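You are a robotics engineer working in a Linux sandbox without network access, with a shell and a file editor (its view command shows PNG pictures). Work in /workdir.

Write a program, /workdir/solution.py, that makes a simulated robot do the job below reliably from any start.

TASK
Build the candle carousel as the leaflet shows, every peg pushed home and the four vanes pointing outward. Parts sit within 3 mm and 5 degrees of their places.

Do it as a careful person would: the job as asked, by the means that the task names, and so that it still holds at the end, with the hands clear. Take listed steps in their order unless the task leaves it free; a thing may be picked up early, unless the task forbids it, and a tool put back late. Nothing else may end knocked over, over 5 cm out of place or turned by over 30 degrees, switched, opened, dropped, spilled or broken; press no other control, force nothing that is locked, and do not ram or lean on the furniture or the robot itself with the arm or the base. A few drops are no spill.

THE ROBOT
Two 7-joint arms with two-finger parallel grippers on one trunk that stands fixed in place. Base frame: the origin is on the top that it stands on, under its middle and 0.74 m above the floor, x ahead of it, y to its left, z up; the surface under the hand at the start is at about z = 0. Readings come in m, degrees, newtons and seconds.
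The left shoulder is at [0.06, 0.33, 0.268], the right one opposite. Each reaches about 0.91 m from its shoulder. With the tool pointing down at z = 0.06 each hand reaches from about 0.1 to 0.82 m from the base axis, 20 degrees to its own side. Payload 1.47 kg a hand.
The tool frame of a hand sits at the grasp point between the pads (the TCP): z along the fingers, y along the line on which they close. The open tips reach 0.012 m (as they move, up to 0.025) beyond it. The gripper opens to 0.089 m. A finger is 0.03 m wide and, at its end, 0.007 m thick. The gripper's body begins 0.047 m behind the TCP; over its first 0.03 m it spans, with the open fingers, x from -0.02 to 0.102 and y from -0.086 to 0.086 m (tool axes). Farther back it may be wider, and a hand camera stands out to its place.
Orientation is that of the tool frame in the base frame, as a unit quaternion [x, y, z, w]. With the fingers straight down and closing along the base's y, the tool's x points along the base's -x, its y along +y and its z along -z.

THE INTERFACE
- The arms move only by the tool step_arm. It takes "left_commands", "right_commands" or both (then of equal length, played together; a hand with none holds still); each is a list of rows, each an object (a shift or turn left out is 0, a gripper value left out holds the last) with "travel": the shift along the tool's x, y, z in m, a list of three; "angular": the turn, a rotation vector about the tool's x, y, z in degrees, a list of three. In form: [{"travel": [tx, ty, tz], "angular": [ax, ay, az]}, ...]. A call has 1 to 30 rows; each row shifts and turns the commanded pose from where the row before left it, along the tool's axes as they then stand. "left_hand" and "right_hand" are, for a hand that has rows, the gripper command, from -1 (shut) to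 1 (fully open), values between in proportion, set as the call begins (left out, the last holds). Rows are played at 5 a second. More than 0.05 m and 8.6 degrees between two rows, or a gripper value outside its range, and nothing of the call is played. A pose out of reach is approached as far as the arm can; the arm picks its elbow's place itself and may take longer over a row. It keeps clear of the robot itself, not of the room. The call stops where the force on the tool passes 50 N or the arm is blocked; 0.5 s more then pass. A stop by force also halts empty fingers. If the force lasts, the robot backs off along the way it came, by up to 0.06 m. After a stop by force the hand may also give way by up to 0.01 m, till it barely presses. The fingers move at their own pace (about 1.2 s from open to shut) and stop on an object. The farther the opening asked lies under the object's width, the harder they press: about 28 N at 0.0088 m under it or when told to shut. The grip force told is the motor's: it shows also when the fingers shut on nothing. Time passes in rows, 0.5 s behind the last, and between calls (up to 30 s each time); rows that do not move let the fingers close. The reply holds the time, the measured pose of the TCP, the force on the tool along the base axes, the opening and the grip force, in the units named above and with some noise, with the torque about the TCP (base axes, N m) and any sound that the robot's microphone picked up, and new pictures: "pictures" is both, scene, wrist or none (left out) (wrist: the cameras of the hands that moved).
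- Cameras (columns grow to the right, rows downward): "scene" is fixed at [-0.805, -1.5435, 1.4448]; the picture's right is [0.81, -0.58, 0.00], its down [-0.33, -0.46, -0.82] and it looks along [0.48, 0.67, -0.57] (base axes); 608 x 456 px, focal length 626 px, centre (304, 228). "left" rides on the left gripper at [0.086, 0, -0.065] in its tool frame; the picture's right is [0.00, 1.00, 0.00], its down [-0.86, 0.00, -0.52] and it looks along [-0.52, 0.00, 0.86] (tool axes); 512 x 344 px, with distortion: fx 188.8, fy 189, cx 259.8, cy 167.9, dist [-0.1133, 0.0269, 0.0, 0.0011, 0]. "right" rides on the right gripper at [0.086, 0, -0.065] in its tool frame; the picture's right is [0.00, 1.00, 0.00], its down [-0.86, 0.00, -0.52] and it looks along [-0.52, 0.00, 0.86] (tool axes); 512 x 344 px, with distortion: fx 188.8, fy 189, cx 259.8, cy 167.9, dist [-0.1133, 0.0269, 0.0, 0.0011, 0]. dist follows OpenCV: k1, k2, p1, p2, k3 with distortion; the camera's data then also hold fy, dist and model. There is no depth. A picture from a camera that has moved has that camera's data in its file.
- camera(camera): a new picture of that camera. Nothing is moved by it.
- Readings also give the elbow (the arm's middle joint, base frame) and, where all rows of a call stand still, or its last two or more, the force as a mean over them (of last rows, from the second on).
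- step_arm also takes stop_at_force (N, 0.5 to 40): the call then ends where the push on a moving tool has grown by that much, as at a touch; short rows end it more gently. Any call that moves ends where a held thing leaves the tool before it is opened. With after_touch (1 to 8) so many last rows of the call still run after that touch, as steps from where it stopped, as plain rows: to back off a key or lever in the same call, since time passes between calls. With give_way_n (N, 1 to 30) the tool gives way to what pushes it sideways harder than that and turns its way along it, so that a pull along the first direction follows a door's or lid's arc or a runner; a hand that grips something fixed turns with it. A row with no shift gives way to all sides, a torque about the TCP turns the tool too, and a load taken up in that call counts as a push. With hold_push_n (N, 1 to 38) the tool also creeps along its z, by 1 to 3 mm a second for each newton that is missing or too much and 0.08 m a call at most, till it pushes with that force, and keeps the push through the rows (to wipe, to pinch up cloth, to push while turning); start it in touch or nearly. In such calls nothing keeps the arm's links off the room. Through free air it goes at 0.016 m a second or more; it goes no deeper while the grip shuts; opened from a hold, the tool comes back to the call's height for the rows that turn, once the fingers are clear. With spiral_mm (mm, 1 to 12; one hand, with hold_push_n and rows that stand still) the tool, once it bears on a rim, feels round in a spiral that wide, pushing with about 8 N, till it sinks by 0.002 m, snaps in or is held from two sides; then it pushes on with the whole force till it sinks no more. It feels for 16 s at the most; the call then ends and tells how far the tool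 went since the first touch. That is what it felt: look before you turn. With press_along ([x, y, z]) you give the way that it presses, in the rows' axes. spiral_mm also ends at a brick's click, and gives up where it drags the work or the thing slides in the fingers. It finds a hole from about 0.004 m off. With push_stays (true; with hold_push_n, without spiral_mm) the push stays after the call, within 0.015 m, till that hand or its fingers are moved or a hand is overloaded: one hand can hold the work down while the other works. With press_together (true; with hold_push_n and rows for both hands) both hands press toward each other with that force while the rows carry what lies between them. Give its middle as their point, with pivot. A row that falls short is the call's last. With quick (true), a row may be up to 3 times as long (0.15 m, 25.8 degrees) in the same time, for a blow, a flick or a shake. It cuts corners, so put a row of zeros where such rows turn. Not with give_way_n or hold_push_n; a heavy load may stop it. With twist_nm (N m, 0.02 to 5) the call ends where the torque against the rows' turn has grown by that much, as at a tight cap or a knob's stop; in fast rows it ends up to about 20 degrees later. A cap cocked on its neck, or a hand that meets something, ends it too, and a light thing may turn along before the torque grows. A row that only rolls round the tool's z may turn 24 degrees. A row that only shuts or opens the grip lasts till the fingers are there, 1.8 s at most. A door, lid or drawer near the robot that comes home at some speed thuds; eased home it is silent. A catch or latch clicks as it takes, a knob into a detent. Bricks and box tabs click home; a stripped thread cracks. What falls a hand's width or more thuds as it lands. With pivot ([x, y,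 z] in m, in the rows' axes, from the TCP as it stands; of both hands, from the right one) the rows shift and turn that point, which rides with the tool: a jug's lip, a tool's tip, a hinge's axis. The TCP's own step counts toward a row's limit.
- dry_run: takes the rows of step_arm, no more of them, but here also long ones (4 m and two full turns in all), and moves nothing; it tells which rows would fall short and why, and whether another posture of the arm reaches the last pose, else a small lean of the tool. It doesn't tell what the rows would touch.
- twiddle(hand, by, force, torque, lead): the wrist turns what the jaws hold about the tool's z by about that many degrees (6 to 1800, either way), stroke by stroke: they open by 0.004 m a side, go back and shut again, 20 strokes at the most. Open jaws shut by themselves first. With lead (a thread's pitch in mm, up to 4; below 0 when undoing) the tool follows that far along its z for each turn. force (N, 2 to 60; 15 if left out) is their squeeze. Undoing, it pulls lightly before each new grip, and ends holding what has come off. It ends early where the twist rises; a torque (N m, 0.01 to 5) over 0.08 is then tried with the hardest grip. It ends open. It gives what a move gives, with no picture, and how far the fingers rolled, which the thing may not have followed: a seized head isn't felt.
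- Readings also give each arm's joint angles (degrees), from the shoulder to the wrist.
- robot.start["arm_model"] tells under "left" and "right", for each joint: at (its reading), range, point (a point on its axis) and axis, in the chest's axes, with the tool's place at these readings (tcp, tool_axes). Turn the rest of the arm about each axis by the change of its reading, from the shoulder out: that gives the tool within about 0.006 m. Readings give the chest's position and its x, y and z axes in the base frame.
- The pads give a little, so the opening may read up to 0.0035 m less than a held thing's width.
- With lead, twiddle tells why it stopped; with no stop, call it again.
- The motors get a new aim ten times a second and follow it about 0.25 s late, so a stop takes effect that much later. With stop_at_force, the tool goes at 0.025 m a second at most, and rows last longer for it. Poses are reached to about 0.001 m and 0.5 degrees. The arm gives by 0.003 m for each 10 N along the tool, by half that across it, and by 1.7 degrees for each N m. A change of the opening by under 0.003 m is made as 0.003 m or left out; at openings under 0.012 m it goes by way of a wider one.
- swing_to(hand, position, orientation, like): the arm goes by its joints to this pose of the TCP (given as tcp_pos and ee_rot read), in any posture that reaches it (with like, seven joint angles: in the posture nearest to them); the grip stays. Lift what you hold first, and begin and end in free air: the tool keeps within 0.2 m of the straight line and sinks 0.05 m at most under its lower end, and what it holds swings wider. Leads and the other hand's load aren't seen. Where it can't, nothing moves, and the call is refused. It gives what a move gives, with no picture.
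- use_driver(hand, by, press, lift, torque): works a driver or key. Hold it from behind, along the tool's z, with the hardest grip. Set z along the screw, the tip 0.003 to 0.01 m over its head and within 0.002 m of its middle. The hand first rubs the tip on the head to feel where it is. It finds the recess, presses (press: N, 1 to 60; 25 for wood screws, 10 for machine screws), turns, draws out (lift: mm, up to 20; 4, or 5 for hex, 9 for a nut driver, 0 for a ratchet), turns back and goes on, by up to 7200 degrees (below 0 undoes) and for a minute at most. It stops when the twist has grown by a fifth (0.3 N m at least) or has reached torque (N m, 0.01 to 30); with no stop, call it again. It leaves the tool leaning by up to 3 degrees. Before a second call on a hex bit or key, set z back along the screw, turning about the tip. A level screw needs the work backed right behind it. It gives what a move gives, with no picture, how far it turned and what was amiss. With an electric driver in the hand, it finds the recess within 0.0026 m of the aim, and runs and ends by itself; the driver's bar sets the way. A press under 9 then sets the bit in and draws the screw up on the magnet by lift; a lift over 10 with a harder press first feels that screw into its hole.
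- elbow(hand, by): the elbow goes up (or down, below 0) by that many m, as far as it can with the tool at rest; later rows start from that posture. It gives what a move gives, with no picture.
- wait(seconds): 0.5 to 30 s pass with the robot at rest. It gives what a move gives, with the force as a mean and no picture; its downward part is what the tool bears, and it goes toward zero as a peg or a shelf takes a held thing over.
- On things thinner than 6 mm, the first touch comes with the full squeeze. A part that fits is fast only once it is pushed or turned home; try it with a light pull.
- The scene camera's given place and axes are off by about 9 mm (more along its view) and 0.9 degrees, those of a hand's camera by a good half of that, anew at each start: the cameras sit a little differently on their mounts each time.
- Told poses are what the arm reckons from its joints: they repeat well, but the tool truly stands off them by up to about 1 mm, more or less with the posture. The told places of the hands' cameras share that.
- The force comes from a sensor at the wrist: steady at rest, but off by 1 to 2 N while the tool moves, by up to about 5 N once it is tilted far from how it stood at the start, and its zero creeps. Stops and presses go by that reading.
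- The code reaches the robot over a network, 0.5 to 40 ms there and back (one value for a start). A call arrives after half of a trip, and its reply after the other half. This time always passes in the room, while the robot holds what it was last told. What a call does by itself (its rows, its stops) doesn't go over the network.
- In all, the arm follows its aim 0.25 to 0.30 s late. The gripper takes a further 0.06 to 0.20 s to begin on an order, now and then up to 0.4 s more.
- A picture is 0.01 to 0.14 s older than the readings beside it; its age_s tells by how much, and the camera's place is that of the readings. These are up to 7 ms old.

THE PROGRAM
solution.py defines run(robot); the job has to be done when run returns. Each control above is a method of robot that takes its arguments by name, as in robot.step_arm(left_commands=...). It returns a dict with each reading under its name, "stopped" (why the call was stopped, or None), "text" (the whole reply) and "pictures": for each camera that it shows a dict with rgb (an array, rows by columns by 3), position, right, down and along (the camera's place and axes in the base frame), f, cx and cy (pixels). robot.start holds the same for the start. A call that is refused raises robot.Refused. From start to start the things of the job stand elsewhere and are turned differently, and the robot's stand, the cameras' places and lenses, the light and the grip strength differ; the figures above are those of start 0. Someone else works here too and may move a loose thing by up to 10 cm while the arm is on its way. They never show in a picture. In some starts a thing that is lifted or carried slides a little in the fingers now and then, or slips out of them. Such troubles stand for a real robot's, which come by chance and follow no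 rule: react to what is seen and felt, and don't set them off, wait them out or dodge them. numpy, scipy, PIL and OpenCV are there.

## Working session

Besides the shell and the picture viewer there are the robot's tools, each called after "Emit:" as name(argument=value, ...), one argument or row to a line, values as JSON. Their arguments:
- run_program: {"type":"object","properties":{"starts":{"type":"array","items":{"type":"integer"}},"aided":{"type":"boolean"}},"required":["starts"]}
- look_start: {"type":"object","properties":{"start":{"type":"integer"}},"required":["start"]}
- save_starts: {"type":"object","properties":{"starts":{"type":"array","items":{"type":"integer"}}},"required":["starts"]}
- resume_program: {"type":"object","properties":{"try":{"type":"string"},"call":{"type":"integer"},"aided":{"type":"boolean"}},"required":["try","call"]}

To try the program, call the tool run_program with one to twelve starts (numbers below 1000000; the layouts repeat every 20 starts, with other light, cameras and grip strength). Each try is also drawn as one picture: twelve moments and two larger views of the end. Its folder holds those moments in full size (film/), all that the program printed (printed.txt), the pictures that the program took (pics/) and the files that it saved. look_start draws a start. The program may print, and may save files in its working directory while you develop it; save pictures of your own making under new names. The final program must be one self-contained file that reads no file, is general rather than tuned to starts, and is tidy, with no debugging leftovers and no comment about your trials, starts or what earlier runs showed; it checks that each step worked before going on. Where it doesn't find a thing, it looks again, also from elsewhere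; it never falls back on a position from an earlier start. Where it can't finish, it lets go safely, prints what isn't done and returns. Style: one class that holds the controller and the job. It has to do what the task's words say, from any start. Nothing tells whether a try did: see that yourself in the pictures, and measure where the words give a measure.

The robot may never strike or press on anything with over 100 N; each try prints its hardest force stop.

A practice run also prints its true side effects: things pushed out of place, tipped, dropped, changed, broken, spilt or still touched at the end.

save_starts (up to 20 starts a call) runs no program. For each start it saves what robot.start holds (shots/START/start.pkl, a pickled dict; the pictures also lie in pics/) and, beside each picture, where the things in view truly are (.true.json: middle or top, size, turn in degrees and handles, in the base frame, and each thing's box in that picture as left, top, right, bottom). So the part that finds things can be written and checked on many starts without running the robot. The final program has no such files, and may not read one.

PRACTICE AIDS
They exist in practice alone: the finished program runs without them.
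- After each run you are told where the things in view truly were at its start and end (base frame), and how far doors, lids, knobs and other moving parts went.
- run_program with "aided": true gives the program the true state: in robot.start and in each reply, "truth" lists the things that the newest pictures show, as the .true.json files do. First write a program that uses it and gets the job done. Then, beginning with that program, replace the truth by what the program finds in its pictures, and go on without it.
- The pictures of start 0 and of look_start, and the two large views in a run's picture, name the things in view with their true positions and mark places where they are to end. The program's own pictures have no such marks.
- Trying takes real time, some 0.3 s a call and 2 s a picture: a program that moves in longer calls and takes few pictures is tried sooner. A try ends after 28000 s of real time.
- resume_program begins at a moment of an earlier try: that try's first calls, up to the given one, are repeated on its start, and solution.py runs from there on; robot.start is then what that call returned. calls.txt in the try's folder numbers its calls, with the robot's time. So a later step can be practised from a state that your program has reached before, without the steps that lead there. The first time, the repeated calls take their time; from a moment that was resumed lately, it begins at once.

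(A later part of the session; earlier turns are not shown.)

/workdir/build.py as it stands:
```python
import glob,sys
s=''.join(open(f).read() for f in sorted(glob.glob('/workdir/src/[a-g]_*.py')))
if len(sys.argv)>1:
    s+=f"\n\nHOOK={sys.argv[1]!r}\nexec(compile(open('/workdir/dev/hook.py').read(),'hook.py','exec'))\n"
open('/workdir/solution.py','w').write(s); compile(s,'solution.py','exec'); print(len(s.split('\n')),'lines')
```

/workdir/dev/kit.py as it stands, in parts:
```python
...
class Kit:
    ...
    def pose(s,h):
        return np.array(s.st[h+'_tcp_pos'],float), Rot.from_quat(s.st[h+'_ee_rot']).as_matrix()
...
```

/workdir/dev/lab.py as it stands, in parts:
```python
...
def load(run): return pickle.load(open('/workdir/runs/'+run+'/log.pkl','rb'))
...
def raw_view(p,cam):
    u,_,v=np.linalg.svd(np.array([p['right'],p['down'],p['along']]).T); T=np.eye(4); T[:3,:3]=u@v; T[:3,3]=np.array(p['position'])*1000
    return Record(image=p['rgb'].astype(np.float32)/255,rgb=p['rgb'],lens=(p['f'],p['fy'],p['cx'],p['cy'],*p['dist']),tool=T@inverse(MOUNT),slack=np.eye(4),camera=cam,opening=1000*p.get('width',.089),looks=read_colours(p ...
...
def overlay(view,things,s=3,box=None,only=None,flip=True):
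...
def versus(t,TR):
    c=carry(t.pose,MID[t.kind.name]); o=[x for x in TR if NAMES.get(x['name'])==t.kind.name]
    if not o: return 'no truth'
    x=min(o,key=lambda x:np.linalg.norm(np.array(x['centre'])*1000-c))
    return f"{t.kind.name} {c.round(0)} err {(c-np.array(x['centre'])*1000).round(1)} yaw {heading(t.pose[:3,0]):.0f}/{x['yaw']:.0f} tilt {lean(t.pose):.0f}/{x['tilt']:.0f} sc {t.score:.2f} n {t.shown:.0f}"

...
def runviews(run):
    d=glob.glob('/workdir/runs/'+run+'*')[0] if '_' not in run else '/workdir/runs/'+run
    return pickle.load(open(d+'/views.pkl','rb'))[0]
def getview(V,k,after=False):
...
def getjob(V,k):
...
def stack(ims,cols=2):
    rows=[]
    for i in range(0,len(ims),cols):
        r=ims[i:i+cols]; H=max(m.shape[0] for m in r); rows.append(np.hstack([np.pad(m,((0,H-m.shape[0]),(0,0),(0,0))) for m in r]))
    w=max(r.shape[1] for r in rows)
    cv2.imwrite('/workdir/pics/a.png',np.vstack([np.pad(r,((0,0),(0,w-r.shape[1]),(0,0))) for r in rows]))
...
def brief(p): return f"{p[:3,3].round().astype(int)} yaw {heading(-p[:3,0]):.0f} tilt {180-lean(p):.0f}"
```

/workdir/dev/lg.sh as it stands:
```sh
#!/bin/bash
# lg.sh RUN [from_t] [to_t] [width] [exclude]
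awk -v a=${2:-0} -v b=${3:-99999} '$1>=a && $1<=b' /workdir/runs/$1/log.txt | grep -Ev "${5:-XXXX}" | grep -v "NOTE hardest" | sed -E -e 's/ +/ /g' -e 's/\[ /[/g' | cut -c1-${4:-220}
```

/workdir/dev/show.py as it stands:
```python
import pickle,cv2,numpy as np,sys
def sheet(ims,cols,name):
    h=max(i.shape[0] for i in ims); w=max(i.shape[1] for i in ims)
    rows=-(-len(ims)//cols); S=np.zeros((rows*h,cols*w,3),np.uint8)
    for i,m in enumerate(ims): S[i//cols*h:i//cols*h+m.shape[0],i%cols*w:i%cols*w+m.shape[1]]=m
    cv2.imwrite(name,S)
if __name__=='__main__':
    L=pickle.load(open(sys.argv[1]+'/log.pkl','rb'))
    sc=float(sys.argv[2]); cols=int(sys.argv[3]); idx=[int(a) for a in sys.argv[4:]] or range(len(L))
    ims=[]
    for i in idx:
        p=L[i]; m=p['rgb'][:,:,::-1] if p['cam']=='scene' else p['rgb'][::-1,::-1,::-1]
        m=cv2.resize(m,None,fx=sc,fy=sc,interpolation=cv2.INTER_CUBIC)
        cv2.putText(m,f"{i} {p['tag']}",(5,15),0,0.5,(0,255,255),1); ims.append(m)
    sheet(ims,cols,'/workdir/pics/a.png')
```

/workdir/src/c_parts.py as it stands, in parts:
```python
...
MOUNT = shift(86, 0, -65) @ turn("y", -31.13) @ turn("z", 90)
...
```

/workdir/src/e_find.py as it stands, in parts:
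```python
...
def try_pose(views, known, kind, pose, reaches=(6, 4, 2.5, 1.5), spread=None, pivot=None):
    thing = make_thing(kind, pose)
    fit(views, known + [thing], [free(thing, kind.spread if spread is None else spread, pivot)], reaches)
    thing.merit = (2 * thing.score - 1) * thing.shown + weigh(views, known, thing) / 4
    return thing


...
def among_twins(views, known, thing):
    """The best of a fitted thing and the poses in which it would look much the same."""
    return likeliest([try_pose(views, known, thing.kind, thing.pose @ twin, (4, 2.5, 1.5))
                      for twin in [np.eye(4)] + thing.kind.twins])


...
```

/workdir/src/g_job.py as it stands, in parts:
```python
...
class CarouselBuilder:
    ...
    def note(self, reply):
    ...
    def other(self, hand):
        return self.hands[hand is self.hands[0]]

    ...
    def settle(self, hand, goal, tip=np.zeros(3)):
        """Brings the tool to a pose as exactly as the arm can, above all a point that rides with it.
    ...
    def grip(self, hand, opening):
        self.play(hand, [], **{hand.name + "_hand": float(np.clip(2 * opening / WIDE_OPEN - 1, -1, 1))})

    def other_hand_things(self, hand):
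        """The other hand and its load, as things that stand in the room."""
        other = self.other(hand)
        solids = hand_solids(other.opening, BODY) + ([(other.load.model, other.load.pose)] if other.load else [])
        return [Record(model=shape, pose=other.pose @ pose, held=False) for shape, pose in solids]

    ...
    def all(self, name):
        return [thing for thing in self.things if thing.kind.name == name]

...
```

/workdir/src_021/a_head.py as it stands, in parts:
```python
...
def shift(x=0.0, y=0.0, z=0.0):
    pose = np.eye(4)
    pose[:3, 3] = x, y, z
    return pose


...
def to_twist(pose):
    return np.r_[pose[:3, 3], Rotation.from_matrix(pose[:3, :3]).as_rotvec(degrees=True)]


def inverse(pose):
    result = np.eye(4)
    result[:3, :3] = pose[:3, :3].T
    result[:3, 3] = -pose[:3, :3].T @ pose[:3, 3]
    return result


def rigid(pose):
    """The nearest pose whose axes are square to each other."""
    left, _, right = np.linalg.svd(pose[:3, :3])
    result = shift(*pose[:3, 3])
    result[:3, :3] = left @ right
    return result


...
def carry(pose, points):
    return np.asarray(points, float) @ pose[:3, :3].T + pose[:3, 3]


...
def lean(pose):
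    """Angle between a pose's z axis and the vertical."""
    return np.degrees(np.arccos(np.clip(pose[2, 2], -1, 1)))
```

```bash
cd /workdir/dev && for s in 213 208 217 204 212; do echo "## $s"; grep -E " plan .*site \[(10|20|0|70|71)\.0, " ../runs/022_start$s/log.txt | grep -v "143\|108\|56.0\|, 8.0\]\|, 10.0\]\|69.0\|95.0"| cut -c1-170; done; ./lg.sh 022_start217 1000 1165 250 "dry|^[0-9. ]+(seen )?(pillar|candle|yoke|spindle|hub|base|board|mounts)|tilt 15$|sight|feed" | tail -30
```

```text
## 213
## 208
## 217
## 204
## 212
1003.7 114.9 took w 11.9 F [-0.3 0.8 0.1]
1008.0 115.0 look 70 right [335 -225 119] yaw -90 tilt 6
1008.0 115.1 load vane [335 -254 88] yaw -90 tilt 6.7 err [0.7 -1.5 0.5] true -90/6.0 sc 0.61 n 21 c 0.87 moved [-0.1 0.1 -0.2 -0.0 -0.0 0.1]
1008.0 115.1 == deliver right call 679
1009.1 115.2 look 71 right [335 -225 119] yaw -90 tilt 6
1009.1 115.4 load vane [335 -254 87] yaw -90 tilt 6.7 err [0.8 -1.5 0.5] true -90/6.0 sc 0.60 n 21 c 0.87 moved [0.0 -0.0 0.0 0.0 -0.0 -0.0]
1009.1 115.4 seat [228 -110 233] yaw -139 tilt 1 cost 4.3
1015.6 115.6 look 72 right [229 -110 259] yaw -139 tilt 1
1015.6 115.8 load vane [204 -131 231] yaw -139 tilt 0.7 err [-0.5 -1.4 0.5] true -139/0.0 sc 0.68 n 22 c 0.90 moved [-0.0 0.0 -0.0 -0.0 -0.0 0.0]
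1047.3 116.5 look 73 right [228 -111 292] yaw -140 tilt 0
1047.3 117.0 seated vane [203 -131 204] yaw -140 tilt 2.9 err [0.4 -1.5 1.5] true -140/3.0 sc 0.77 n 96 c 0.96
1047.3 117.0 == pick vane call 710
1065.1 118.1 look 74 right [414 -185 116] yaw -10 tilt 7
1065.1 118.4 !! take RuntimeError('the vane lies otherwise than it seemed')
1068.7 118.4 survey
1126.0 126.5 seen vane [184 -284 24] yaw 121 tilt 74.9 err [-0.5 -1.4 0.2] true 121/77.0 sc 0.75 n 237 c 0.91
1126.0 126.7 seen vane [416 -232 28] yaw -105 tilt 118.0 err [0.1 -1.0 3.7] true 82/6.0 sc 0.53 n 199 c 0.94
1126.0 129.4 seen vane [210 -46 204] yaw 130 tilt 2.9 err [-0.1 -1.0 1.1] true 130/3.0 sc 0.85 n 556 c 0.97
1126.0 129.5 seen vane [203 -131 204] yaw -140 tilt 3.3 err [0.2 -1.0 1.9] true -140/3.0 sc 0.82 n 264 c 0.97
1126.0 129.6 vane [184 -284 24] yaw 121 tilt 74.9 err [-0.5 -1.4 0.2] true 121/77.0 sc 0.71 n 267 c 0.84 
1126.0 129.6 vane [416 -232 28] yaw -105 tilt 118.0 err [0.1 -1.0 3.7] true 82/6.0 sc 0.51 n 194 c 0.92 
1126.0 129.6 vane [210 -46 204] yaw 130 tilt 2.9 err [-0.1 -1.0 1.1] true 130/3.0 sc 0.83 n 683 c 0.96 HOME
1126.0 129.6 vane [203 -131 204] yaw -140 tilt 3.3 err [0.2 -1.0 1.9] true -140/3.0 sc 0.79 n 265 c 0.96 HOME
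1126.0 129.6 == pick vane call 753
1157.4 131.3 look 83 right [405 -296 114] yaw 73 tilt 31
1157.4 131.6 unconvincing vane [415 -230 30] yaw -97 tilt 119.7 err [-1.3 1.5 6.1] true 82/6.0 sc 0.40 n 51 c 0.98
1157.4 131.6 unconvincing vane [417 -231 29] yaw -100 tilt 119.0 err [0.5 -0.4 5.4] true 82/6.0 sc 0.34 n 53 c 0.97
1157.4 131.6 !! take RuntimeError('the vane is not where it was')
1162.4 131.6 survey
```

```bash
cd /workdir/dev && timeout 200 python3 - <<'E'
from lab import *
ims=[]
for run,k in (('022_start208',57),('022_start213',105),('022_start217',100),('022_start204',57),('022_start212',58)):
    V=runviews(run)
    j,h,v=getjob(V,k)
    o=j.other(h)
    th=j.things+(j.other_hand_things(h) if o.load else [])
    box=(130,20,390,300)
    ims+= [overlay(v,[],1.5,box),overlay(v,th,1.5,box)]
stack(ims,4)
E
```

```text
(no output)
```

View /workdir/pics/a.png

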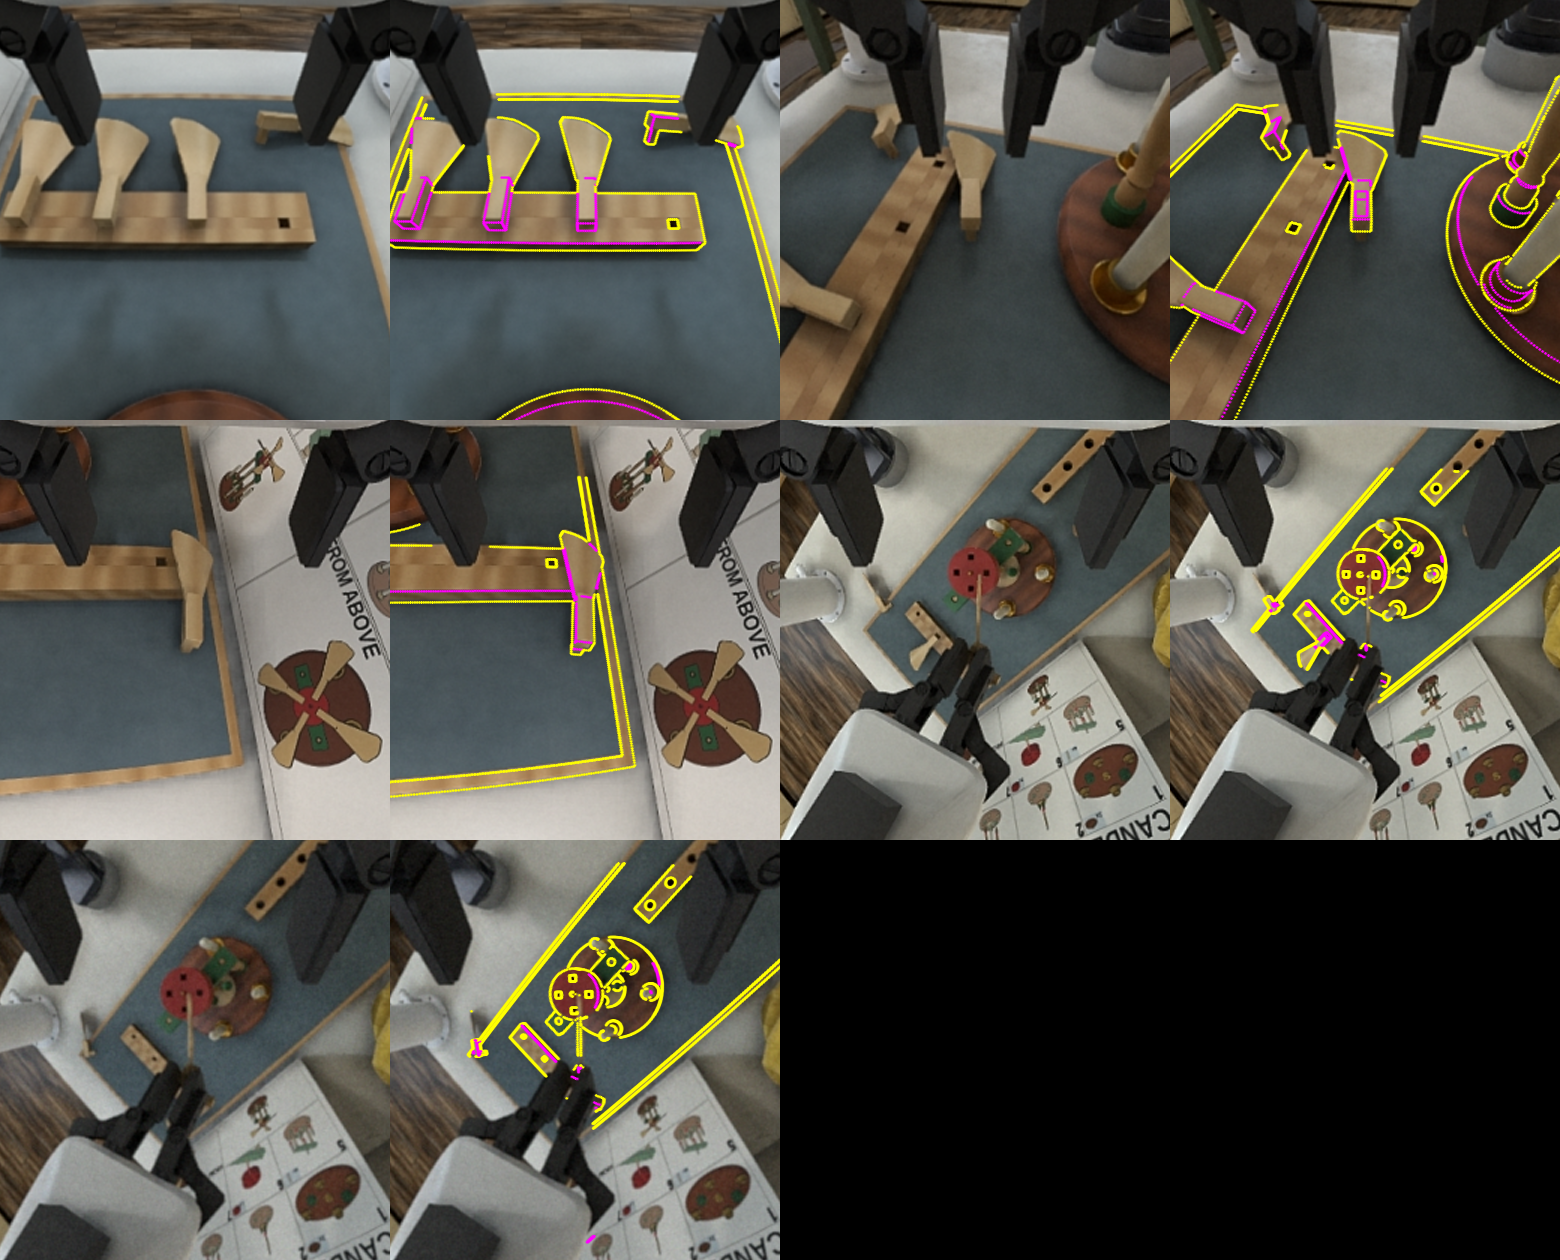

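```bash
cd /workdir/dev && ./lg.sh 022_start208 766 860 250 "dry|(pillar|candle|yoke|spindle|hub|base|board|mounts) \[|tilt 15$|sight|feed" | head -40; sed -n 526,552p ../runs/022_start208/calls.txt | cut -c1-260; grep -n "plan" ../runs/022_start217/log.txt | tail -8 | cut -c1-200
```

```text
 766.9 79.2 look 56 right [324 25 269] yaw -135 tilt 1
 766.9 79.8 == pick vane call 526
 783.0 80.3 look 57 right [325 -176 117] yaw -90 tilt 3
 794.1 80.7 !! take RuntimeError('the fingers closed to 0.0 mm on the vane')
 797.3 80.7 residual [2.2 0.0]
 797.3 80.7 survey
 805.6 80.8 residual [2.2 0.6]
 848.2 87.4 seen vane [325 -204 27] yaw -90 tilt 4.3 err [-0.6 -1.1 -0.0] true -89/6.0 sc 0.89 n 309 c 0.97
 848.2 87.6 seen vane [385 -204 28] yaw -90 tilt 5.6 err [-0.2 -1.1 0.6] true -90/6.0 sc 0.88 n 298 c 0.98
 848.2 87.7 seen vane [445 -204 28] yaw -90 tilt 5.8 err [-0.0 -1.1 0.8] true -90/6.0 sc 0.85 n 259 c 0.98
 848.2 87.8 seen vane [226 -257 19] yaw -171 tilt 28.4 err [0.2 -1.6 0.8] true -171/29.0 sc 0.83 n 293 c 0.96
 848.2 91.4 vane [325 -204 27] yaw -90 tilt 4.3 err [-0.6 -1.1 -0.0] true -89/6.0 sc 0.92 n 288 c 0.97 
 848.2 91.4 vane [385 -204 28] yaw -90 tilt 5.6 err [-0.2 -1.1 0.6] true -90/6.0 sc 0.90 n 291 c 0.98 
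 848.2 91.4 vane [445 -204 28] yaw -90 tilt 5.8 err [-0.0 -1.1 0.8] true -90/6.0 sc 0.85 n 270 c 0.98 
 848.2 91.4 vane [226 -257 19] yaw -171 tilt 28.4 err [0.2 -1.6 0.8] true -171/29.0 sc 0.82 n 335 c 0.95 
 848.2 91.4 == pick vane call 570
526 766.9 s step_arm
527 769.4 s step_arm
528 772.5 s step_arm
529 773.5 s step_arm
530 773.7 s dry_run
531 773.7 s dry_run
532 773.9 s dry_run
533 774.0 s dry_run
534 775.5 s step_arm
535 777.9 s step_arm
536 780.7 s step_arm
537 782.2 s step_arm
538 783.0 s step_arm
539 785.0 s step_arm
540 787.4 s step_arm
541 789.6 s step_arm
542 790.9 s step_arm
543 792.5 s step_arm
544 794.1 s step_arm
545 794.1 s dry_run
546 797.3 s step_arm
547 799.1 s step_arm
548 801.2 s step_arm
549 802.2 s step_arm
550 805.6 s step_arm
551 807.1 s step_arm
552 807.9 s step_arm
223: 916.3 111.1   plan ('right', '[ 276 -224   57] yaw -90 tilt 5', 'site', [10.0, 0.0, 6.0], 'w', 12, 30, 'ho', 0, 'cost 31.7') dry 80
241: 986.0 114.4   plan ('right', '[ 334 -225   59] yaw -90 tilt 7', 'site', [10.0, 0.0, 6.0], 'w', 12, 30, 'ho', 0, 'cost 20.1') dry 88
259:1052.9 118.0   plan ('right', '[ 405 -186   55] yaw -10 tilt 7', 'site', [0, 0, -8], 'w', 6.6, 24.6, 'ho', 1, 'cost 52.0') dry 97
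303:1142.8 131.1   plan ('right', '[ 411 -267   61] yaw 73 tilt 31', 'site', [70.0, -10.0, 1.0], 'w', 1.6, 19.6, 'ho', 1, 'cost 38.4') dry 106
355:1240.5 151.5   plan ('right', '[ 192 -263   51] yaw 121 tilt 42', 'site', [70.0, -10.0, 1.0], 'w', 1.6, 13.6, 'ho', 1, 'cost 51.1') dry 116
381:1356.1 157.1   plan ('right', '[ 407 -261   55] yaw 82 tilt 12', 'site', [10.0, 0.0, 6.0], 'w', 12, 32, 'ho', 0, 'cost 26.0') dry 134
425:1461.1 170.3   plan ('left', '[ 410 -255   57] yaw 75 tilt 17', 'site', [10.0, 0.0, 6.0], 'w', 12, 26, 'ho', 0, 'cost 40.5') dry 142
471:1552.7 184.5   plan ('right', '[ 415 -257   54] yaw 74 tilt 13', 'site', [10.0, 0.0, 6.0], 'w', 12, 22, 'ho', 0, 'cost 58.3') dry 149
```

```bash
cd /workdir/dev && for r in ../runs/021_start2* ../runs/022_start2*; do awk -v r=$(basename $r) '/== pick vane/{p=1} p&&/ plan /{l=$0; sub(/.*plan \(/,"",l); gsub(/[\x27,]/,"",l); sub(/cost.*/,"",l)} p&&/(took w|!! take)/{o=$0; sub(/^ *[0-9.]+ +[0-9.]+ +/,"",o); print r, l, substr(o,1,62); p=0}' $r/log.txt; done | sed -E 's/ +/ /g' | grep "site \[10" | cut -c1-150
```

```text
022_start200 right [ 274 -221 58] yaw -90 tilt 3 site [10.0 0.0 6.0] w 12 30 ho 0 took w 12.2 F [-0.2 0.5 -0.5]
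022_start200 right [ 334 -221 58] yaw -90 tilt 3 site [10.0 0.0 6.0] w 12 30 ho 0 took w 12.5 F [-0.5 0.3 -0.2]
022_start200 right [ 395 -221 58] yaw -90 tilt 3 site [10.0 0.0 6.0] w 12 30 ho 0 took w 12.5 F [-0.5 0.1 -0.1]
022_start202 right [ 326 -169 59] yaw -90 tilt 18 site [10.0 0.0 6.0] w 12 30 ho 0 took w 12.0 F [-0.1 0.8 1.1]
022_start202 right [ 386 -172 58] yaw -90 tilt 3 site [10.0 0.0 6.0] w 12 30 ho 0 took w 12.0 F [0.2 0.6 0.9]
022_start202 right [ 446 -172 58] yaw -90 tilt 3 site [10.0 0.0 6.0] w 12 30 ho 0 took w 12.0 F [-0.2 0.7 1.1]
022_start202 left [ 183 -207 43] yaw -42 tilt 16 site [10.0 0.0 6.0] w 12 26 ho 0 took w 12.4 F [-0.5 -0.1 1.6]
022_start203 right [ 274 -222 58] yaw -90 tilt 3 site [10.0 0.0 6.0] w 12 30 ho 0 took w 12.4 F [-0.4 -0.6 0.5]
022_start203 right [ 334 -222 58] yaw -90 tilt 3 site [10.0 0.0 6.0] w 12 30 ho 0 took w 12.0 F [-0.8 -0.8 0.3]
022_start203 right [ 395 -222 58] yaw -90 tilt 3 site [10.0 0.0 6.0] w 12 30 ho 0 took w 12.0 F [-0.6 -0.5 0.3]
022_start203 left [ 141 -215 43] yaw -40 tilt 15 site [10.0 0.0 6.0] w 12 30 ho 0 took w 12.0 F [0.4 0.6 0.2]
022_start204 right [ 323 -174 59] yaw -90 tilt 6 site [10.0 0.0 6.0] w 12 30 ho 0 took w 12.0 F [ 0.1 -0.3 -0.5]
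022_start204 right [ 383 -174 59] yaw -90 tilt 7 site [10.0 0.0 6.0] w 12 30 ho 0 took w 12.0 F [ 0.1 -0.1 -0.5]
022_start208 right [ 325 -173 58] yaw -90 tilt 3 site [10.0 0.0 6.0] w 12 30 ho 0 !! take RuntimeError('the fingers closed to 0.0 mm on the vane
022_start208 right [ 325 -177 59] yaw -90 tilt 34 site [10.0 0.0 6.0] w 12 30 ho 0 took w 12.2 F [0.4 0.3 0.4]
022_start208 right [ 385 -178 60] yaw -90 tilt 36 site [10.0 0.0 6.0] w 12 30 ho 0 took w 12.2 F [0.2 0.6 0.0]
022_start208 right [ 445 -175 59] yaw -90 tilt 6 site [10.0 0.0 6.0] w 12 30 ho 0 took w 12.2 F [1.0 0.8 0.0]
022_start208 right [ 260 -263 52] yaw -165 tilt 25 site [10.0 0.0 6.0] w 12 30 ho 0 took w 12.2 F [0.6 0.4 0.2]
022_start209 right [ 326 -171 58] yaw -90 tilt 3 site [10.0 0.0 6.0] w 12 30 ho 0 took w 12.0 F [-0.6 0.1 0.5]
022_start209 right [ 385 -171 58] yaw -90 tilt 3 site [10.0 0.0 6.0] w 12 30 ho 0 took w 12.0 F [-0.7 0.5 0.6]
022_start209 right [ 177 -175 38] yaw -105 tilt 31 site [10.0 0.0 6.0] w 12 20 ho 0 took w 12.0 F [-0.1 -0.2 0.3]
022_start209 right [ 445 -171 58] yaw -90 tilt 3 site [10.0 0.0 6.0] w 12 30 ho 0 took w 12.0 F [-0.7 -0.1 0.7]
022_start216 right [ 326 -174 59] yaw -90 tilt 6 site [10.0 0.0 6.0] w 12 30 ho 0 took w 12.0 F [-0.1 -0.6 0.6]
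022_start216 right [ 386 -174 59] yaw -90 tilt 6 site [10.0 0.0 6.0] w 12 30 ho 0 took w 12.0 F [-0.3 -0.5 0.7]
022_start216 right [ 446 -174 59] yaw -90 tilt 6 site [10.0 0.0 6.0] w 12 30 ho 0 took w 12.0 F [-0.5 -0.1 0.6]
022_start216 right [ 240 -242 52] yaw -141 tilt 17 site [10.0 0.0 6.0] w 12 30 ho 0 took w 12.0 F [-0.3 -0.1 0.5]
022_start217 right [ 274 -226 59] yaw -90 tilt 33 site [10.0 0.0 6.0] w 12 30 ho 0 took w 12.4 F [-0.3 1.0 0.1]
022_start217 right [ 276 -224 57] yaw -90 tilt 5 site [10.0 0.0 6.0] w 12 30 ho 0 took w 11.9 F [-0.2 0.5 0.2]
022_start217 right [ 334 -225 59] yaw -90 tilt 7 site [10.0 0.0 6.0] w 12 30 ho 0 took w 11.9 F [-0.3 0.8 0.1]
022_start217 right [ 407 -261 55] yaw 82 tilt 12 site [10.0 0.0 6.0] w 12 32 ho 0 !! take RuntimeError('the fingers closed to 0.0 mm on the vane
022_start217 left [ 410 -255 57] yaw 75 tilt 17 site [10.0 0.0 6.0] w 12 26 ho 0 !! take RuntimeError('the left arm: stopped in row 1 (left han
022_start217 right [ 415 -257 54] yaw 74 tilt 13 site [10.0 0.0 6.0] w 12 22 ho 0 !! take RuntimeError('the fingers closed to 0.0 mm on the vane
```

```bash
cd /workdir && cat > dev/x4.py <<'E'
h=j.hands[1]
def tv():
    r=spy.step_arm(right_commands=[{"travel":[0,0,0]}],pictures='wrist'); j.note(r)
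    t=min([x for x in r['truth'] if x['name']=='wooden vane'],key=lambda x:np.linalg.norm(np.array(x['centre'])*1000-h.pose[:3,3]))
    return np.array(t['centre'])*1000,t['yaw'],t['tilt']
print('pose',h.pose[:3,3],h.opening,tv())
p0=h.pose
for dz in (0,0,-1,-2,-3,-4,-5):
    j.settle(h,shift(z=dz)@p0)
    j.grip(h,0); w=h.opening; f=h.force
    print(dz,h.pose[:3,3],'w %.1f'%w,f,tv())
    j.grip(h,30)
raise SystemExit
E
python3 build.py 'exec=x4.py'
```

```text
1771 lines
```

Emit:
resume_program(
  try="022_start208",
  call=541,
  aided=true,
)

```text
start 208: the program ran to its end; ended at 804 s after 12 calls; force stops 0; side effects: carousel vane is still touched; picture: runs/023_start208/film.png
truly, at the start (base frame, m): carousel base middle [0.325, 0.025, 0.028], turned -90.0 degrees; tree spindle middle [0.337, 0.185, 0.102], turned 12.0 degrees; turned pillar middle [0.365, 0.24, 0.082], turned -90.0 degrees; turned pillar middle [0.365, 0.295, 0.082], turned -90.0 degrees; yoke bar middle [0.445, 0.215, 0.02], turned -90.0 degrees; rotor hub middle [0.44, -0.09, 0.022], turned -90.0 degrees; wooden vane middle [0.227, -0.255, 0.018], turned -171.0 degrees; wooden vane middle [0.325, -0.203, 0.028], turned -90.0 degrees; wooden vane middle [0.385, -0.203, 0.028], turned -90.0 degrees; wooden vane middle [0.445, -0.203, 0.028], turned -90.0 degrees; carousel candle middle [0.28, 0.165, 0.05], turned -90.0 degrees; carousel candle middle [0.28, 0.21, 0.05], turned -90.0 degrees; carousel candle middle [0.28, 0.255, 0.05], turned -90.0 degrees; carousel candle middle [0.28, 0.3, 0.05], turned -90.0 degrees; leaflet middle [0.606, -0.143, 0.133], turned -91.0 degrees; parts board middle [0.34, 0.025, 0.014], turned -90.0 degrees
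truly, at the end (base frame, m): carousel base middle [0.325, 0.025, 0.028], turned -90.0 degrees; tree spindle middle [0.326, 0.025, 0.118], turned -16.0 degrees; turned pillar middle [0.325, 0.075, 0.098], turned 31.0 degrees; turned pillar middle [0.325, -0.025, 0.098], turned -165.0 degrees; yoke bar middle [0.325, 0.025, 0.161], turned -90.0 degrees; rotor hub middle [0.326, 0.025, 0.193], turned 137.0 degrees; wooden vane middle [0.226, -0.255, 0.018], turned -171.0 degrees; wooden vane middle [0.325, -0.203, 0.027], turned -90.0 degrees; wooden vane middle [0.385, -0.203, 0.027], turned -90.0 degrees; wooden vane middle [0.445, -0.203, 0.027], turned -90.0 degrees; carousel candle middle [0.273, -0.019, 0.066], turned 15.0 degrees; carousel candle middle [0.377, 0.069, 0.066], turned -30.0 degrees; carousel candle middle [0.273, 0.068, 0.066], turned 135.0 degrees; carousel candle middle [0.377, -0.019, 0.066], turned -59.0 degrees; parts board middle [0.34, 0.025, 0.014], turned -90.0 degrees; leaflet middle [0.606, -0.143, 0.133], turned -91.0 degrees
pose [ 324.8 -171.8   63.7] 30.0 (array([ 325.0, -203.0,   27.0]), -90.0, 6)
0 [ 324.8 -171.7   64.8] w 0.0 [-0.0  0.1  2.2] (array([ 326.0, -203.0,   27.0]), -90.0, 4)
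0 [ 325.1 -171.4   64.6] w 0.0 [-0.1  0.1  1.6] (array([ 326.0, -203.0,   27.0]), -89.0, 5)
115, in run
  File "<string>", line 10, in <module>
  File "solution.py", line 1078, in grip
    self.play(hand, [], **{hand.name + "_hand": float(np.clip(2 * opening / WIDE_OPEN - 1, -1, 1))})
    ~~~~~~~~~^^^^^^^^^^^^^^^^^^^^^^^^^^^^^^^^^^^^^^^^^^^^^^^^^^^^^^^^^^^^^^^^^^^^^^^^^^^^^^^^^^^^^^^
  File "hook.py", line 92, in play
  File "solution.py", line 1041, in play
    raise Setback(f"the {hand.name} arm: {reply['stopped'] or 'it brushed against something'}")
RuntimeError: the right arm: stopped in row 1 (right hand): the held thing left the tool; the commanded pose is now the measured one
```

```bash
cd /workdir/dev && timeout 200 python3 - <<'E'
from lab import *
for run,k in (('022_start208',57),('022_start213',105),('022_start217',100),('022_start217',109),('022_start217',118)):
    V=runviews(run)
    j,h,v=getjob(V,k); im=v.image
    t=min(j.all('vane'),key=lambda t:np.linalg.norm(carry(t.pose,(10,0,5.6))-carry(h.pose,(0,0,84)))); others=[o for o in j.things if o is not t]
    site=carry(t.pose,(10,0,5.6))
    print(run,k,'site before',site,'tilt',lean(t.pose).round(1))
    for g in (1,2.2):
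        v.image=im**g/ (0.5**(g-1)*g) if g!=1 else im
        s=try_pose([v],others,t.kind,t.pose,(8,5,3,2,1.5),t.kind.near,site)
        tw=among_twins([v],others,s)
        print('  g',g,'site',carry(s.pose,(10,0,5.6)),versus(s,v.truth),'| twin',carry(tw.pose,(10,0,5.6)),'%.2f'%tw.score)
E
```

```text
022_start208 57 site before [ 324.73 -171.8    33.83] tilt 2.9
  g 1 site [ 324.48 -173.32   33.9 ] vane [ 324. -205.   27.] err [-0.6 -2.3 -0.1] yaw -90/-90 tilt 5/6 sc 0.85 n 78 | twin [ 324.57 -172.55   36.8 ] 0.84
  g 2.2 site [ 324.42 -174.27   33.8 ] vane [ 324. -206.   26.] err [-0.5 -3.2 -0.7] yaw -90/-90 tilt 6/6 sc 0.85 n 87 | twin [ 324.42 -174.94   33.39] 0.85
022_start213 105 site before [ 298.89 -123.12   31.64] tilt 174.2
  g 1 site [ 298.08 -123.67   31.74] vane [ 267. -133.   33.] err [-2.2 -0.4  8.5] yaw -162/-162 tilt 174/6 sc 0.71 n 92 | twin [ 299.09 -123.28   33.04] 0.77
  g 2.2 site [ 297.83 -123.87   31.61] vane [ 267. -134.   32.] err [-2.4 -0.7  8.3] yaw -162/-162 tilt 174/6 sc 0.74 n 92 | twin [ 297.07 -124.12   30.35] 0.77
022_start217 100 site before [ 411.69 -263.77   31.75] tilt 6.2
  g 1 site [ 411.34 -262.12   31.71] vane [ 416. -230.   25.] err [-0.2  0.5  0.5] yaw 82/82 tilt 6/6 sc 0.76 n 92 | twin [ 411.68 -261.7    30.39] 0.77
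  g 2.2 site [ 411.2  -261.9    31.69] vane [ 416. -230.   24.] err [-0.2  0.7  0.3] yaw 81/82 tilt 7/6 sc 0.73 n 91 | twin [ 411.84 -261.06   29.19] 0.76
022_start217 109 site before [ 414.54 -260.95   33.9 ] tilt 10.8
  g 1 site [ 413.54 -261.01   33.69] vane [ 422. -231.   23.] err [-1.9 -1.3  2.9] yaw 74/74 tilt 12/11 sc 0.69 n 96 | twin [ 414.34 -260.59   30.65] 0.71
  g 2.2 site [ 413.21 -260.85   33.7 ] vane [ 422. -231.   23.] err [-2.  -1.2  2.7] yaw 74/74 tilt 12/11 sc 0.63 n 97 | twin [ 414.34 -260.31   29.71] 0.65
022_start217 118 site before [ 417.46 -261.68   31.04] tilt 10.5
  g 1 site [ 417.41 -260.45   30.95] vane [ 426. -231.   20.] err [-0.8  0.1  0.9] yaw 73/73 tilt 13/13 sc 0.78 n 94 | twin [ 417.85 -260.07   29.06] 0.78
  g 2.2 site [ 417.42 -260.23   30.94] vane [ 426. -231.   20.] err [-0.8  0.2  0.7] yaw 73/73 tilt 14/13 sc 0.74 n 93 | twin [ 418.13 -259.5    27.88] 0.77
```

```bash
cd /workdir/dev && timeout 200 python3 - <<'E'
from lab import *
for run,ks in (('022_start208',(55,56,57,58,66)),('022_start213',(104,105)),('022_start217',(100,109,118))):
    V=runviews(run)
    for k in ks:
        h=V[k]['state']['hands'][V[k]['hand']]
        print(run,k,brief(h['pose']),'offset',to_twist(h['offset']))
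V=runviews('022_start208'); print(np.array([to_twist(d['state']['hands'][d['hand']]['offset']) for d in V]).std(0))
E
cat ../runs/023_start208/log.txt | head; cat ../runs/023_start208/calls.txt | tail -15; ls ../runs/023_start208/pics | tail
```

```text
022_start208 55 [325  25 272] yaw -135 tilt 1 offset [-4.11  0.66  5.34 -0.01 -0.02  0.07]
022_start208 56 [324  25 269] yaw -135 tilt 1 offset [-4.14  0.67  5.29 -0.01 -0.04  0.03]
022_start208 57 [ 325 -176  117] yaw -90 tilt 3 offset [-4.25 -0.22  5.4  -0.04 -0.14 -0.08]
022_start208 58 [246 106 270] yaw 45 tilt 15 offset [ 1.14  0.48  0.76  0.05  0.01 -0.1 ]
022_start208 66 [ 325 -212  107] yaw -90 tilt 34 offset [-3.59 -0.35  4.9  -0.04 -0.05  0.06]
022_start213 104 [281  21 270] yaw 82 tilt 1 offset [ 0.04  0.71  0.36  0.   -0.02  0.01]
022_start213 105 [ 317 -113  126] yaw -163 tilt 9 offset [-0.8   0.09  0.39  0.05 -0.03 -0.03]
022_start217 100 [ 397 -255  114] yaw 82 tilt 13 offset [-1.18 -0.69  3.95  0.   -0.07 -0.03]
022_start217 109 [ 399 -243  114] yaw 75 tilt 17 offset [ 0.83 -0.04  0.52 -0.05 -0.1   0.07]
022_start217 118 [ 407 -245  112] yaw 74 tilt 13 offset [-0.96 -0.57  3.92 -0.01 -0.06 -0.01]
[1.78 0.64 2.39 0.05 0.06 0.05]
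 804.1   1.1  NOTE stopped in row 1 (right hand): the held thing left the tool; the commanded pose is now the measured one
 804.1   1.1  STOP call 12 right_tcp_pos=[0.326, -0.172, 0.065] right_ee_rot=[0.707, 0.706, 0.038, -0.025] right_ft_force=[1.0, 0.1, 2.8] right_moment=[-0.05, 0.14, -0.01] right_gripper_width=0.0 right_joint angles=[74.0, -20.0, -51.4, 163.1, -24.1, 28.6, -44.9] right_elbow=[0.08, -0.408, 0.555]
Traceback (most recent call last):
  File "hook.py", line 115, in run
  File "<string>", line 10, in <module>
  File "solution.py", line 1078, in grip
    self.play(hand, [], **{hand.name + "_hand": float(np.clip(2 * opening / WIDE_OPEN - 1, -1, 1))})
    ~~~~~~~~~^^^^^^^^^^^^^^^^^^^^^^^^^^^^^^^^^^^^^^^^^^^^^^^^^^^^^^^^^^^^^^^^^^^^^^^^^^^^^^^^^^^^^^^
  File "hook.py", line 92, in play
  File "solution.py", line 1041, in play
539 785.0 s step_arm
540 787.4 s step_arm
541 789.6 s step_arm
542 790.3 s step_arm
543 791.7 s step_arm
544 792.5 s step_arm
545 794.3 s step_arm
546 795.5 s step_arm
547 796.6 s step_arm
548 797.8 s step_arm
549 799.0 s step_arm
550 800.8 s step_arm
551 801.5 s step_arm
552 802.7 s step_arm
553 804.1 s step_arm
592_right.json
592_right.png
595_right.json
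595_right.png
602_right.json
602_right.png
```

```bash
cd /workdir/dev && timeout 300 python3 - <<'E'
from lab import *
for d in sorted(glob.glob('/workdir/runs/02[012]_*')):
    if not os.path.exists(d+'/views.pkl'): continue
    V=runviews(os.path.basename(d)); s=''
    for h in (0,1):
        o=np.array([to_twist(x['state']['hands'][h]['offset']) for x in V if x['hand']==h])
        s+=f" | {o.mean(0)[:3].round(1)} rot {o.mean(0)[3:].round(1)} sd {o.std(0)[:3].round(1)} 1st4 {(o[:4].mean(0)-o.mean(0))[:3].round(1)}"
    print(os.path.basename(d)[:3],os.path.basename(d)[9:],s.replace('  ',' '))
for k in range(20):
    S=pickle.load(open(f'/workdir/shots/{k}/start.pkl','rb')); s=''
    for n in('left','right'):
        p=S['pictures'][n]; T=shift(*1000*np.array(S[n+'_tcp_pos'])); T[:3,:3]=Rotation.from_quat(S[n+'_ee_rot']).as_matrix()
        C=shift(*1000*np.array(p['position'])); C[:3,:3]=np.array([p['right'],p['down'],p['along']]).T
        s+=f" {to_twist(inverse(T)@rigid(C)@inverse(MOUNT)).round(1)}"
    print(k,s)
print(S['text'][:3000] if 'text' in S else S.keys()); print(S.keys(), {k:v for k,v in p.items() if k!='rgb'})
E
```

```text
020 1  | [0.5 0.1 0.4] rot [-0. -0. -0.] sd [0.4 0.5 0.2] 1st4 [-0.3 -0.1 -0. ] | [ 0.4 -0.  0.3] rot [ 0. -0. -0.] sd [0.8 0.8 0.2] 1st4 [-0.1 -0.1 -0. ]
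020 5  | [0.5 0. 0.5] rot [ 0. -0. 0.] sd [0.5 0.5 0.2] 1st4 [-0.3 -0.1 0. ] | [0.4 0.5 0.2] rot [ 0. -0. 0.] sd [0.9 0.9 0.2] 1st4 [-0. -0.5 0.1]
020 7  | [0.3 0.3 0.5] rot [-0. 0. -0.] sd [0.4 0.4 0.2] 1st4 [ 0. -0.3 0.1] | [ 0.2 -0.1 0.5] rot [-0. -0. -0.] sd [0.6 0.7 0.3] 1st4 [ 0.3 -0.  0.2]
021 200  | [ 0.1 -0.  0.4] rot [ 0. -0. -0.] sd [0.5 0.5 0.2] 1st4 [0. 0. 0.] | [ 0.6 -0.2 0.4] rot [-0. 0. -0.] sd [0.9 0.8 0.3] 1st4 [-0.3 0.2 0. ]
021 201  | [ 0.1 -0.  0.5] rot [ 0. -0.  0.1] sd [0.5 0.5 0.2] 1st4 [ 0.1 -0.1 0.1] | [ 0.2 -0.4 0.3] rot [ 0. -0.  0.1] sd [0.7 0.7 0.3] 1st4 [ 0.1 0.3 -0.1]
021 202  | [0.4 0. 0.4] rot [ 0. -0.  0.1] sd [0.4 0.3 0.2] 1st4 [-0.1 -0.1 -0. ] | [0.1 0.2 0.3] rot [-0.  0.  0.1] sd [0.6 0.6 0.2] 1st4 [ 0.1 -0.2 0.1]
021 206  | [ 0.3 -0.1 0.6] rot [-0. 0. -0.] sd [0.6 0.5 0.2] 1st4 [ 0.1 0.2 -0. ] | [ 0.5 -0.5 0.3] rot [ 0. -0. -0.] sd [0.8 1. 0.3] 1st4 [-0.3 0.5 -0.2]
021 209  | [ 0.1 -0.1 0.5] rot [ 0. -0. 0.] sd [0.4 0.4 0.2] 1st4 [ 0.2 0. -0. ] | [ 0.2 -0.3 0.3] rot [-0. -0. 0.] sd [0.6 0.8 0.2] 1st4 [0.1 0.3 0. ]
021 211  | [0.5 0.3 0.5] rot [ 0. -0. -0.1] sd [0.6 0.7 0.2] 1st4 [-0.3 -0.3 -0. ] | [-0.2 0.4 0.2] rot [ 0. -0. -0.1] sd [1. 0.9 0.4] 1st4 [ 0.6 -0.2 0.2]
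021 212  | [0.1 0.1 0.5] rot [0. 0. 0.1] sd [0.6 0.6 0.2] 1st4 [ 0.2 -0.2 0. ] | [ 0.3 -0.2 0.2] rot [-0. -0.  0.1] sd [1. 1. 0.3] 1st4 [ 0.1 -0.  0. ]
021 214  | [0.1 0.1 0.5] rot [ 0. -0. 0.] sd [0.6 0.6 0.2] 1st4 [ 0.1 -0.1 0. ] | [ 0.2 -0.3 0.3] rot [-0. 0. -0.] sd [1. 1. 0.2] 1st4 [ 0.1 0.2 -0.2]
021 218  | [ 0.6 -0.2 0.5] rot [ 0. -0.  0.1] sd [0.5 0.6 0.2] 1st4 [-0.2 0.1 -0. ] | [0.3 0.3 0.3] rot [-0. -0.  0.1] sd [0.9 0.9 0.3] 1st4 [ 0.1 -0.4 0. ]
021 219  | [ 0.5 -0.  0.4] rot [-0. -0. -0.1] sd [0.4 0.5 0.2] 1st4 [-0.3 0. -0.1] | [0.6 0.3 0.3] rot [ 0. -0. -0.1] sd [0.7 1. 0.2] 1st4 [-0.2 -0.3 -0.1]
022 200  | [ 0.1 -0.2 0.4] rot [ 0. -0. -0.] sd [0.5 0.6 0.2] 1st4 [ 0.1 0.4 -0. ] | [ 0.7 -0.3 0.4] rot [ 0. 0. -0.] sd [0.8 0.8 0.3] 1st4 [-0.4 0.4 -0.1]
022 202  | [0.4 0. 0.4] rot [ 0.1 -0.  0.1] sd [0.3 0.3 0.2] 1st4 [-0.2 -0.1 -0.1] | [0.1 0.1 0.3] rot [-0.  0.  0.1] sd [0.7 0.6 0.2] 1st4 [ 0.3 -0.2 -0. ]
022 203  | [0.1 0.1 0.6] rot [0. 0. 0.] sd [0.5 0.4 0.2] 1st4 [ 0.2 0.1 -0.1] | [ 0.1 -0.4 0.2] rot [-0. -0. 0.] sd [0.6 0.9 0.2] 1st4 [0.3 0.3 0.1]
022 204  | [0.3 0.3 0.6] rot [-0. 0. -0.] sd [0.6 0.6 0.2] 1st4 [-0.1 -0.3 0.1] | [-0.1 0.1 0.2] rot [-0. -0. -0.] sd [0.9 1.1 0.5] 1st4 [ 0.4 -0. -0. ]
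022 208  | [0.2 0.2 0.5] rot [-0. -0. -0.] sd [0.5 0.5 0.2] 1st4 [-0. -0.3 0.1] | [-3.1 0.  5.3] rot [-0. -0. -0.] sd [0.8 0.8 0.3] 1st4 [0.2 0. 0.1]
022 209  | [0. 0. 0.5] rot [ 0. -0. 0.] sd [0.4 0.3 0.2] 1st4 [ 0.2 0. -0. ] | [ 0.4 -0.5 0.3] rot [-0. 0. 0.] sd [0.6 0.7 0.2] 1st4 [-0.  0.4 -0. ]
022 212  | [0.2 0. 0.5] rot [0. 0. 0.1] sd [0.5 0.6 0.2] 1st4 [ 0. -0.1 0.1] | [ 0.1 -0.  0.4] rot [-0.  0.  0.1] sd [1.1 0.9 0.4] 1st4 [0.3 0.1 0. ]
022 213  | [0.3 0.1 0.5] rot [ 0. -0. -0.] sd [0.4 0.5 0.2] 1st4 [ 0.1 -0.1 -0. ] | [ 0.4 -0.  0.2] rot [-0. -0. -0.] sd [0.7 0.6 0.2] 1st4 [-0.  0.  0.1]
022 216  | [0.3 0.2 0.5] rot [-0. -0. -0.] sd [0.5 0.5 0.2] 1st4 [ 0.1 -0.2 -0. ] | [0.1 0.2 0.2] rot [ 0. -0. 0.] sd [0.7 0.8 0.3] 1st4 [ 0.2 -0.2 -0. ]
022 217  | [0.5 0.2 0.5] rot [ 0. -0. -0.] sd [0.4 0.4 0.2] 1st4 [-0.3 -0.2 0.2] | [-2.1 0.  3.9] rot [-0. -0. -0.] sd [0.8 0.6 0.2] 1st4 [ 0.1 -0.2 0. ]
0  [ 0.4 -1.1  0.6  0.   0.1  0.1] [-1.  -0.8  0.3  0.   0.   0.1]
1  [ 0.1 -0.5  0.6 -0.1  0.  -0. ] [-0.8 -0.1  0.4 -0.   0.  -0.1]
2  [ 1.   0.5  0.5 -0.1  0.   0.1] [ 1.7  0.   0.3 -0.1 -0.   0. ]
3  [ 1.1 -0.3  0.5 -0.  -0.1  0. ] [ 0.6 -1.5  0.  -0.  -0.1  0. ]
4  [ 1.2 -0.4  0.6 -0.   0.1  0.1] [ 1.1 -1.7  0.4  0.   0.   0.1]
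5  [-0.1 -0.5  0.6 -0.  -0.   0.1] [-0.7 -0.2  0.1 -0.  -0.   0. ]
6  [-0.3  0.8  0.3 -0.1  0.   0.1] [ 0.5  1.3  0.  -0.   0.   0.1]
7  [ 0.6 -0.1  0.4  0.1 -0.1 -0. ] [ 0.7 -0.9  0.4  0.1 -0.   0. ]
8  [-0.1  0.9  0.4 -0.1 -0.1  0.1] [ 0.6  1.1  0.1 -0.  -0.  -0.1]
9  [ 0.3  0.5  0.4  0.1 -0.1 -0. ] [ 1.2  1.1  0.1  0.1 -0.  -0.1]
10  [ 0.4 -0.7  0.6 -0.  -0.   0.1] [-0.8 -0.8  0.2 -0.   0.1  0.1]
11  [ 1.1 -0.   0.5  0.   0.  -0.1] [ 0.9 -1.3  0.4  0.1 -0.  -0.1]
12  [-0.5  0.6  0.5  0.   0.  -0.1] [-0.1  1.6  0.3  0.1 -0.  -0.1]
13  [ 0.1  0.4  0.9  0.   0.1 -0.1] [ 0.5  1.3  0.3  0.1  0.  -0.1]
14  [-0.1  0.3  0.2 -0.1 -0.   0.2] [ 0.   0.9  0.2 -0.1  0.   0.2]
15  [ 0.2 -0.4  0.5 -0.1  0.  -0. ] [-0.5 -0.4  0.3 -0.1  0.  -0.1]
16  [ 0.6  0.3  0.6  0.1  0.  -0.1] [ 1.3  0.8  0.2  0.1  0.  -0. ]
17  [ 0.2  0.6  0.5  0.1 -0.  -0.1] [ 0.5  0.9  0.1  0.1  0.  -0. ]
18  [-0.1  0.4  0.3  0.1 -0.1 -0. ] [ 0.5  1.   0.2  0.1 -0.1  0. ]
19  [-0.   0.8  0.5  0.1  0.1 -0.1] [ 0.1  1.3  0.2  0.1  0.  -0.1]
t: 0.0
left_tcp_pos: [0.4157, 0.2033, 0.2644]
left_ee_rot: [0.001, 1.0, 0.001, 0.0]
left_ft_force: [0.0, -0.1, -0.1]
left_moment: [0.01, 0.0, 0.0]
left_gripper_width: 0.0888
left_gripper_force: 0.0
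left_joint angles: [77.0, -30.4, -47.9, 129.0, -23.0, 73.9, -140.0]
left_elbow: [0.0718, 0.4541, 0.5389]
right_tcp_pos: [0.374, -0.1157, 0.3279]
right_ee_rot: [0.0, 1.0, 0.0, 0.0]
right_ft_force: [0.0, 0.0, 0.0]
right_moment: [0.0, 0.01, 0.0]
right_gripper_width: 0.0888
right_gripper_force: 0.0
right_joint angles: [47.5, -19.6, -10.9, 119.8, -3.7, 79.5, -142.2]
right_elbow: [0.0339, -0.3729, 0.5609]
chest position: [0.0001, -0.0001, 0.2678]
chest axes: [[1.0, -0.0002, 0.0], [0.0002, 1.0, 0.0], [0.0, 0.0, 1.0]]
dict_keys(['stopped', 'text', 't', 'left_tcp_pos', 'left_ee_rot', 'left_ft_force', 'left_moment', 'left_gripper_width', 'left_gripper_force', 'left_joint angles', 'left_elbow', 'right_tcp_pos', 'right_ee_rot', 'right_ft_force', 'right_moment', 'right_gripper_width', 'right_gripper_force', 'right_joint angles', 'right_elbow', 'chest position', 'chest axes', 'pictures', 'arm_model']) {'position': array([ 0.29, -0.11,  0.39]), 'right': array([-0.,  1., -0.]), 'down': array([0.86, 0.  , 0.52]), 'along': array([ 0.52, -0.  , -0.86]), 'f': 188.8, 'cx': 259.8, 'cy': 167.9, 'fy': 189.0, 'dist': array([-0.11,  0.03,  0.  ,  0.  ,  0.  ]), 'model': 'radial', 'age_s': 0.039}
```

Emit:
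save_starts(
  starts=[208,217,300,301,302,303,304,305,306,307,308,309,310,311,312,313,314,315,316,317],
)

```text
shots/208: start.pkl, pics/000_scene.true.json, pics/000_right.true.json, pics/000_left.true.json
shots/217: start.pkl, pics/000_scene.true.json, pics/000_right.true.json, pics/000_left.true.json
shots/300: start.pkl, pics/000_scene.true.json, pics/000_right.true.json, pics/000_left.true.json
shots/301: start.pkl, pics/000_scene.true.json, pics/000_right.true.json, pics/000_left.true.json
shots/302: start.pkl, pics/000_scene.true.json, pics/000_right.true.json, pics/000_left.true.json
shots/303: start.pkl, pics/000_scene.true.json, pics/000_right.true.json, pics/000_left.true.json
shots/304: start.pkl, pics/000_scene.true.json, pics/000_right.true.json, pics/000_left.true.json
shots/305: start.pkl, pics/000_scene.true.json, pics/000_right.true.json, pics/000_left.true.json
shots/306: start.pkl, pics/000_scene.true.json, pics/000_right.true.json, pics/000_left.true.json
shots/307: start.pkl, pics/000_scene.true.json, pics/000_right.true.json, pics/000_left.true.json
shots/308: start.pkl, pics/000_scene.true.json, pics/000_right.true.json, pics/000_left.true.json
shots/309: start.pkl, pics/000_scene.true.json, pics/000_right.true.json, pics/000_left.true.json
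shots/310: start.pkl, pics/000_scene.true.json, pics/000_right.true.json, pics/000_left.true.json
shots/311: start.pkl, pics/000_scene.true.json, pics/000_right.true.json, pics/000_left.true.json
shots/312: start.pkl, pics/000_scene.true.json, pics/000_right.true.json, pics/000_left.true.json
shots/313: start.pkl, pics/000_scene.true.json, pics/000_right.true.json, pics/000_left.true.json
shots/314: start.pkl, pics/000_scene.true.json, pics/000_right.true.json, pics/000_left.true.json
shots/315: start.pkl, pics/000_scene.true.json, pics/000_right.true.json, pics/000_left.true.json
shots/316: start.pkl, pics/000_scene.true.json, pics/000_right.true.json, pics/000_left.true.json
shots/317: start.pkl, pics/000_scene.true.json, pics/000_right.true.json, pics/000_left.true.json
```

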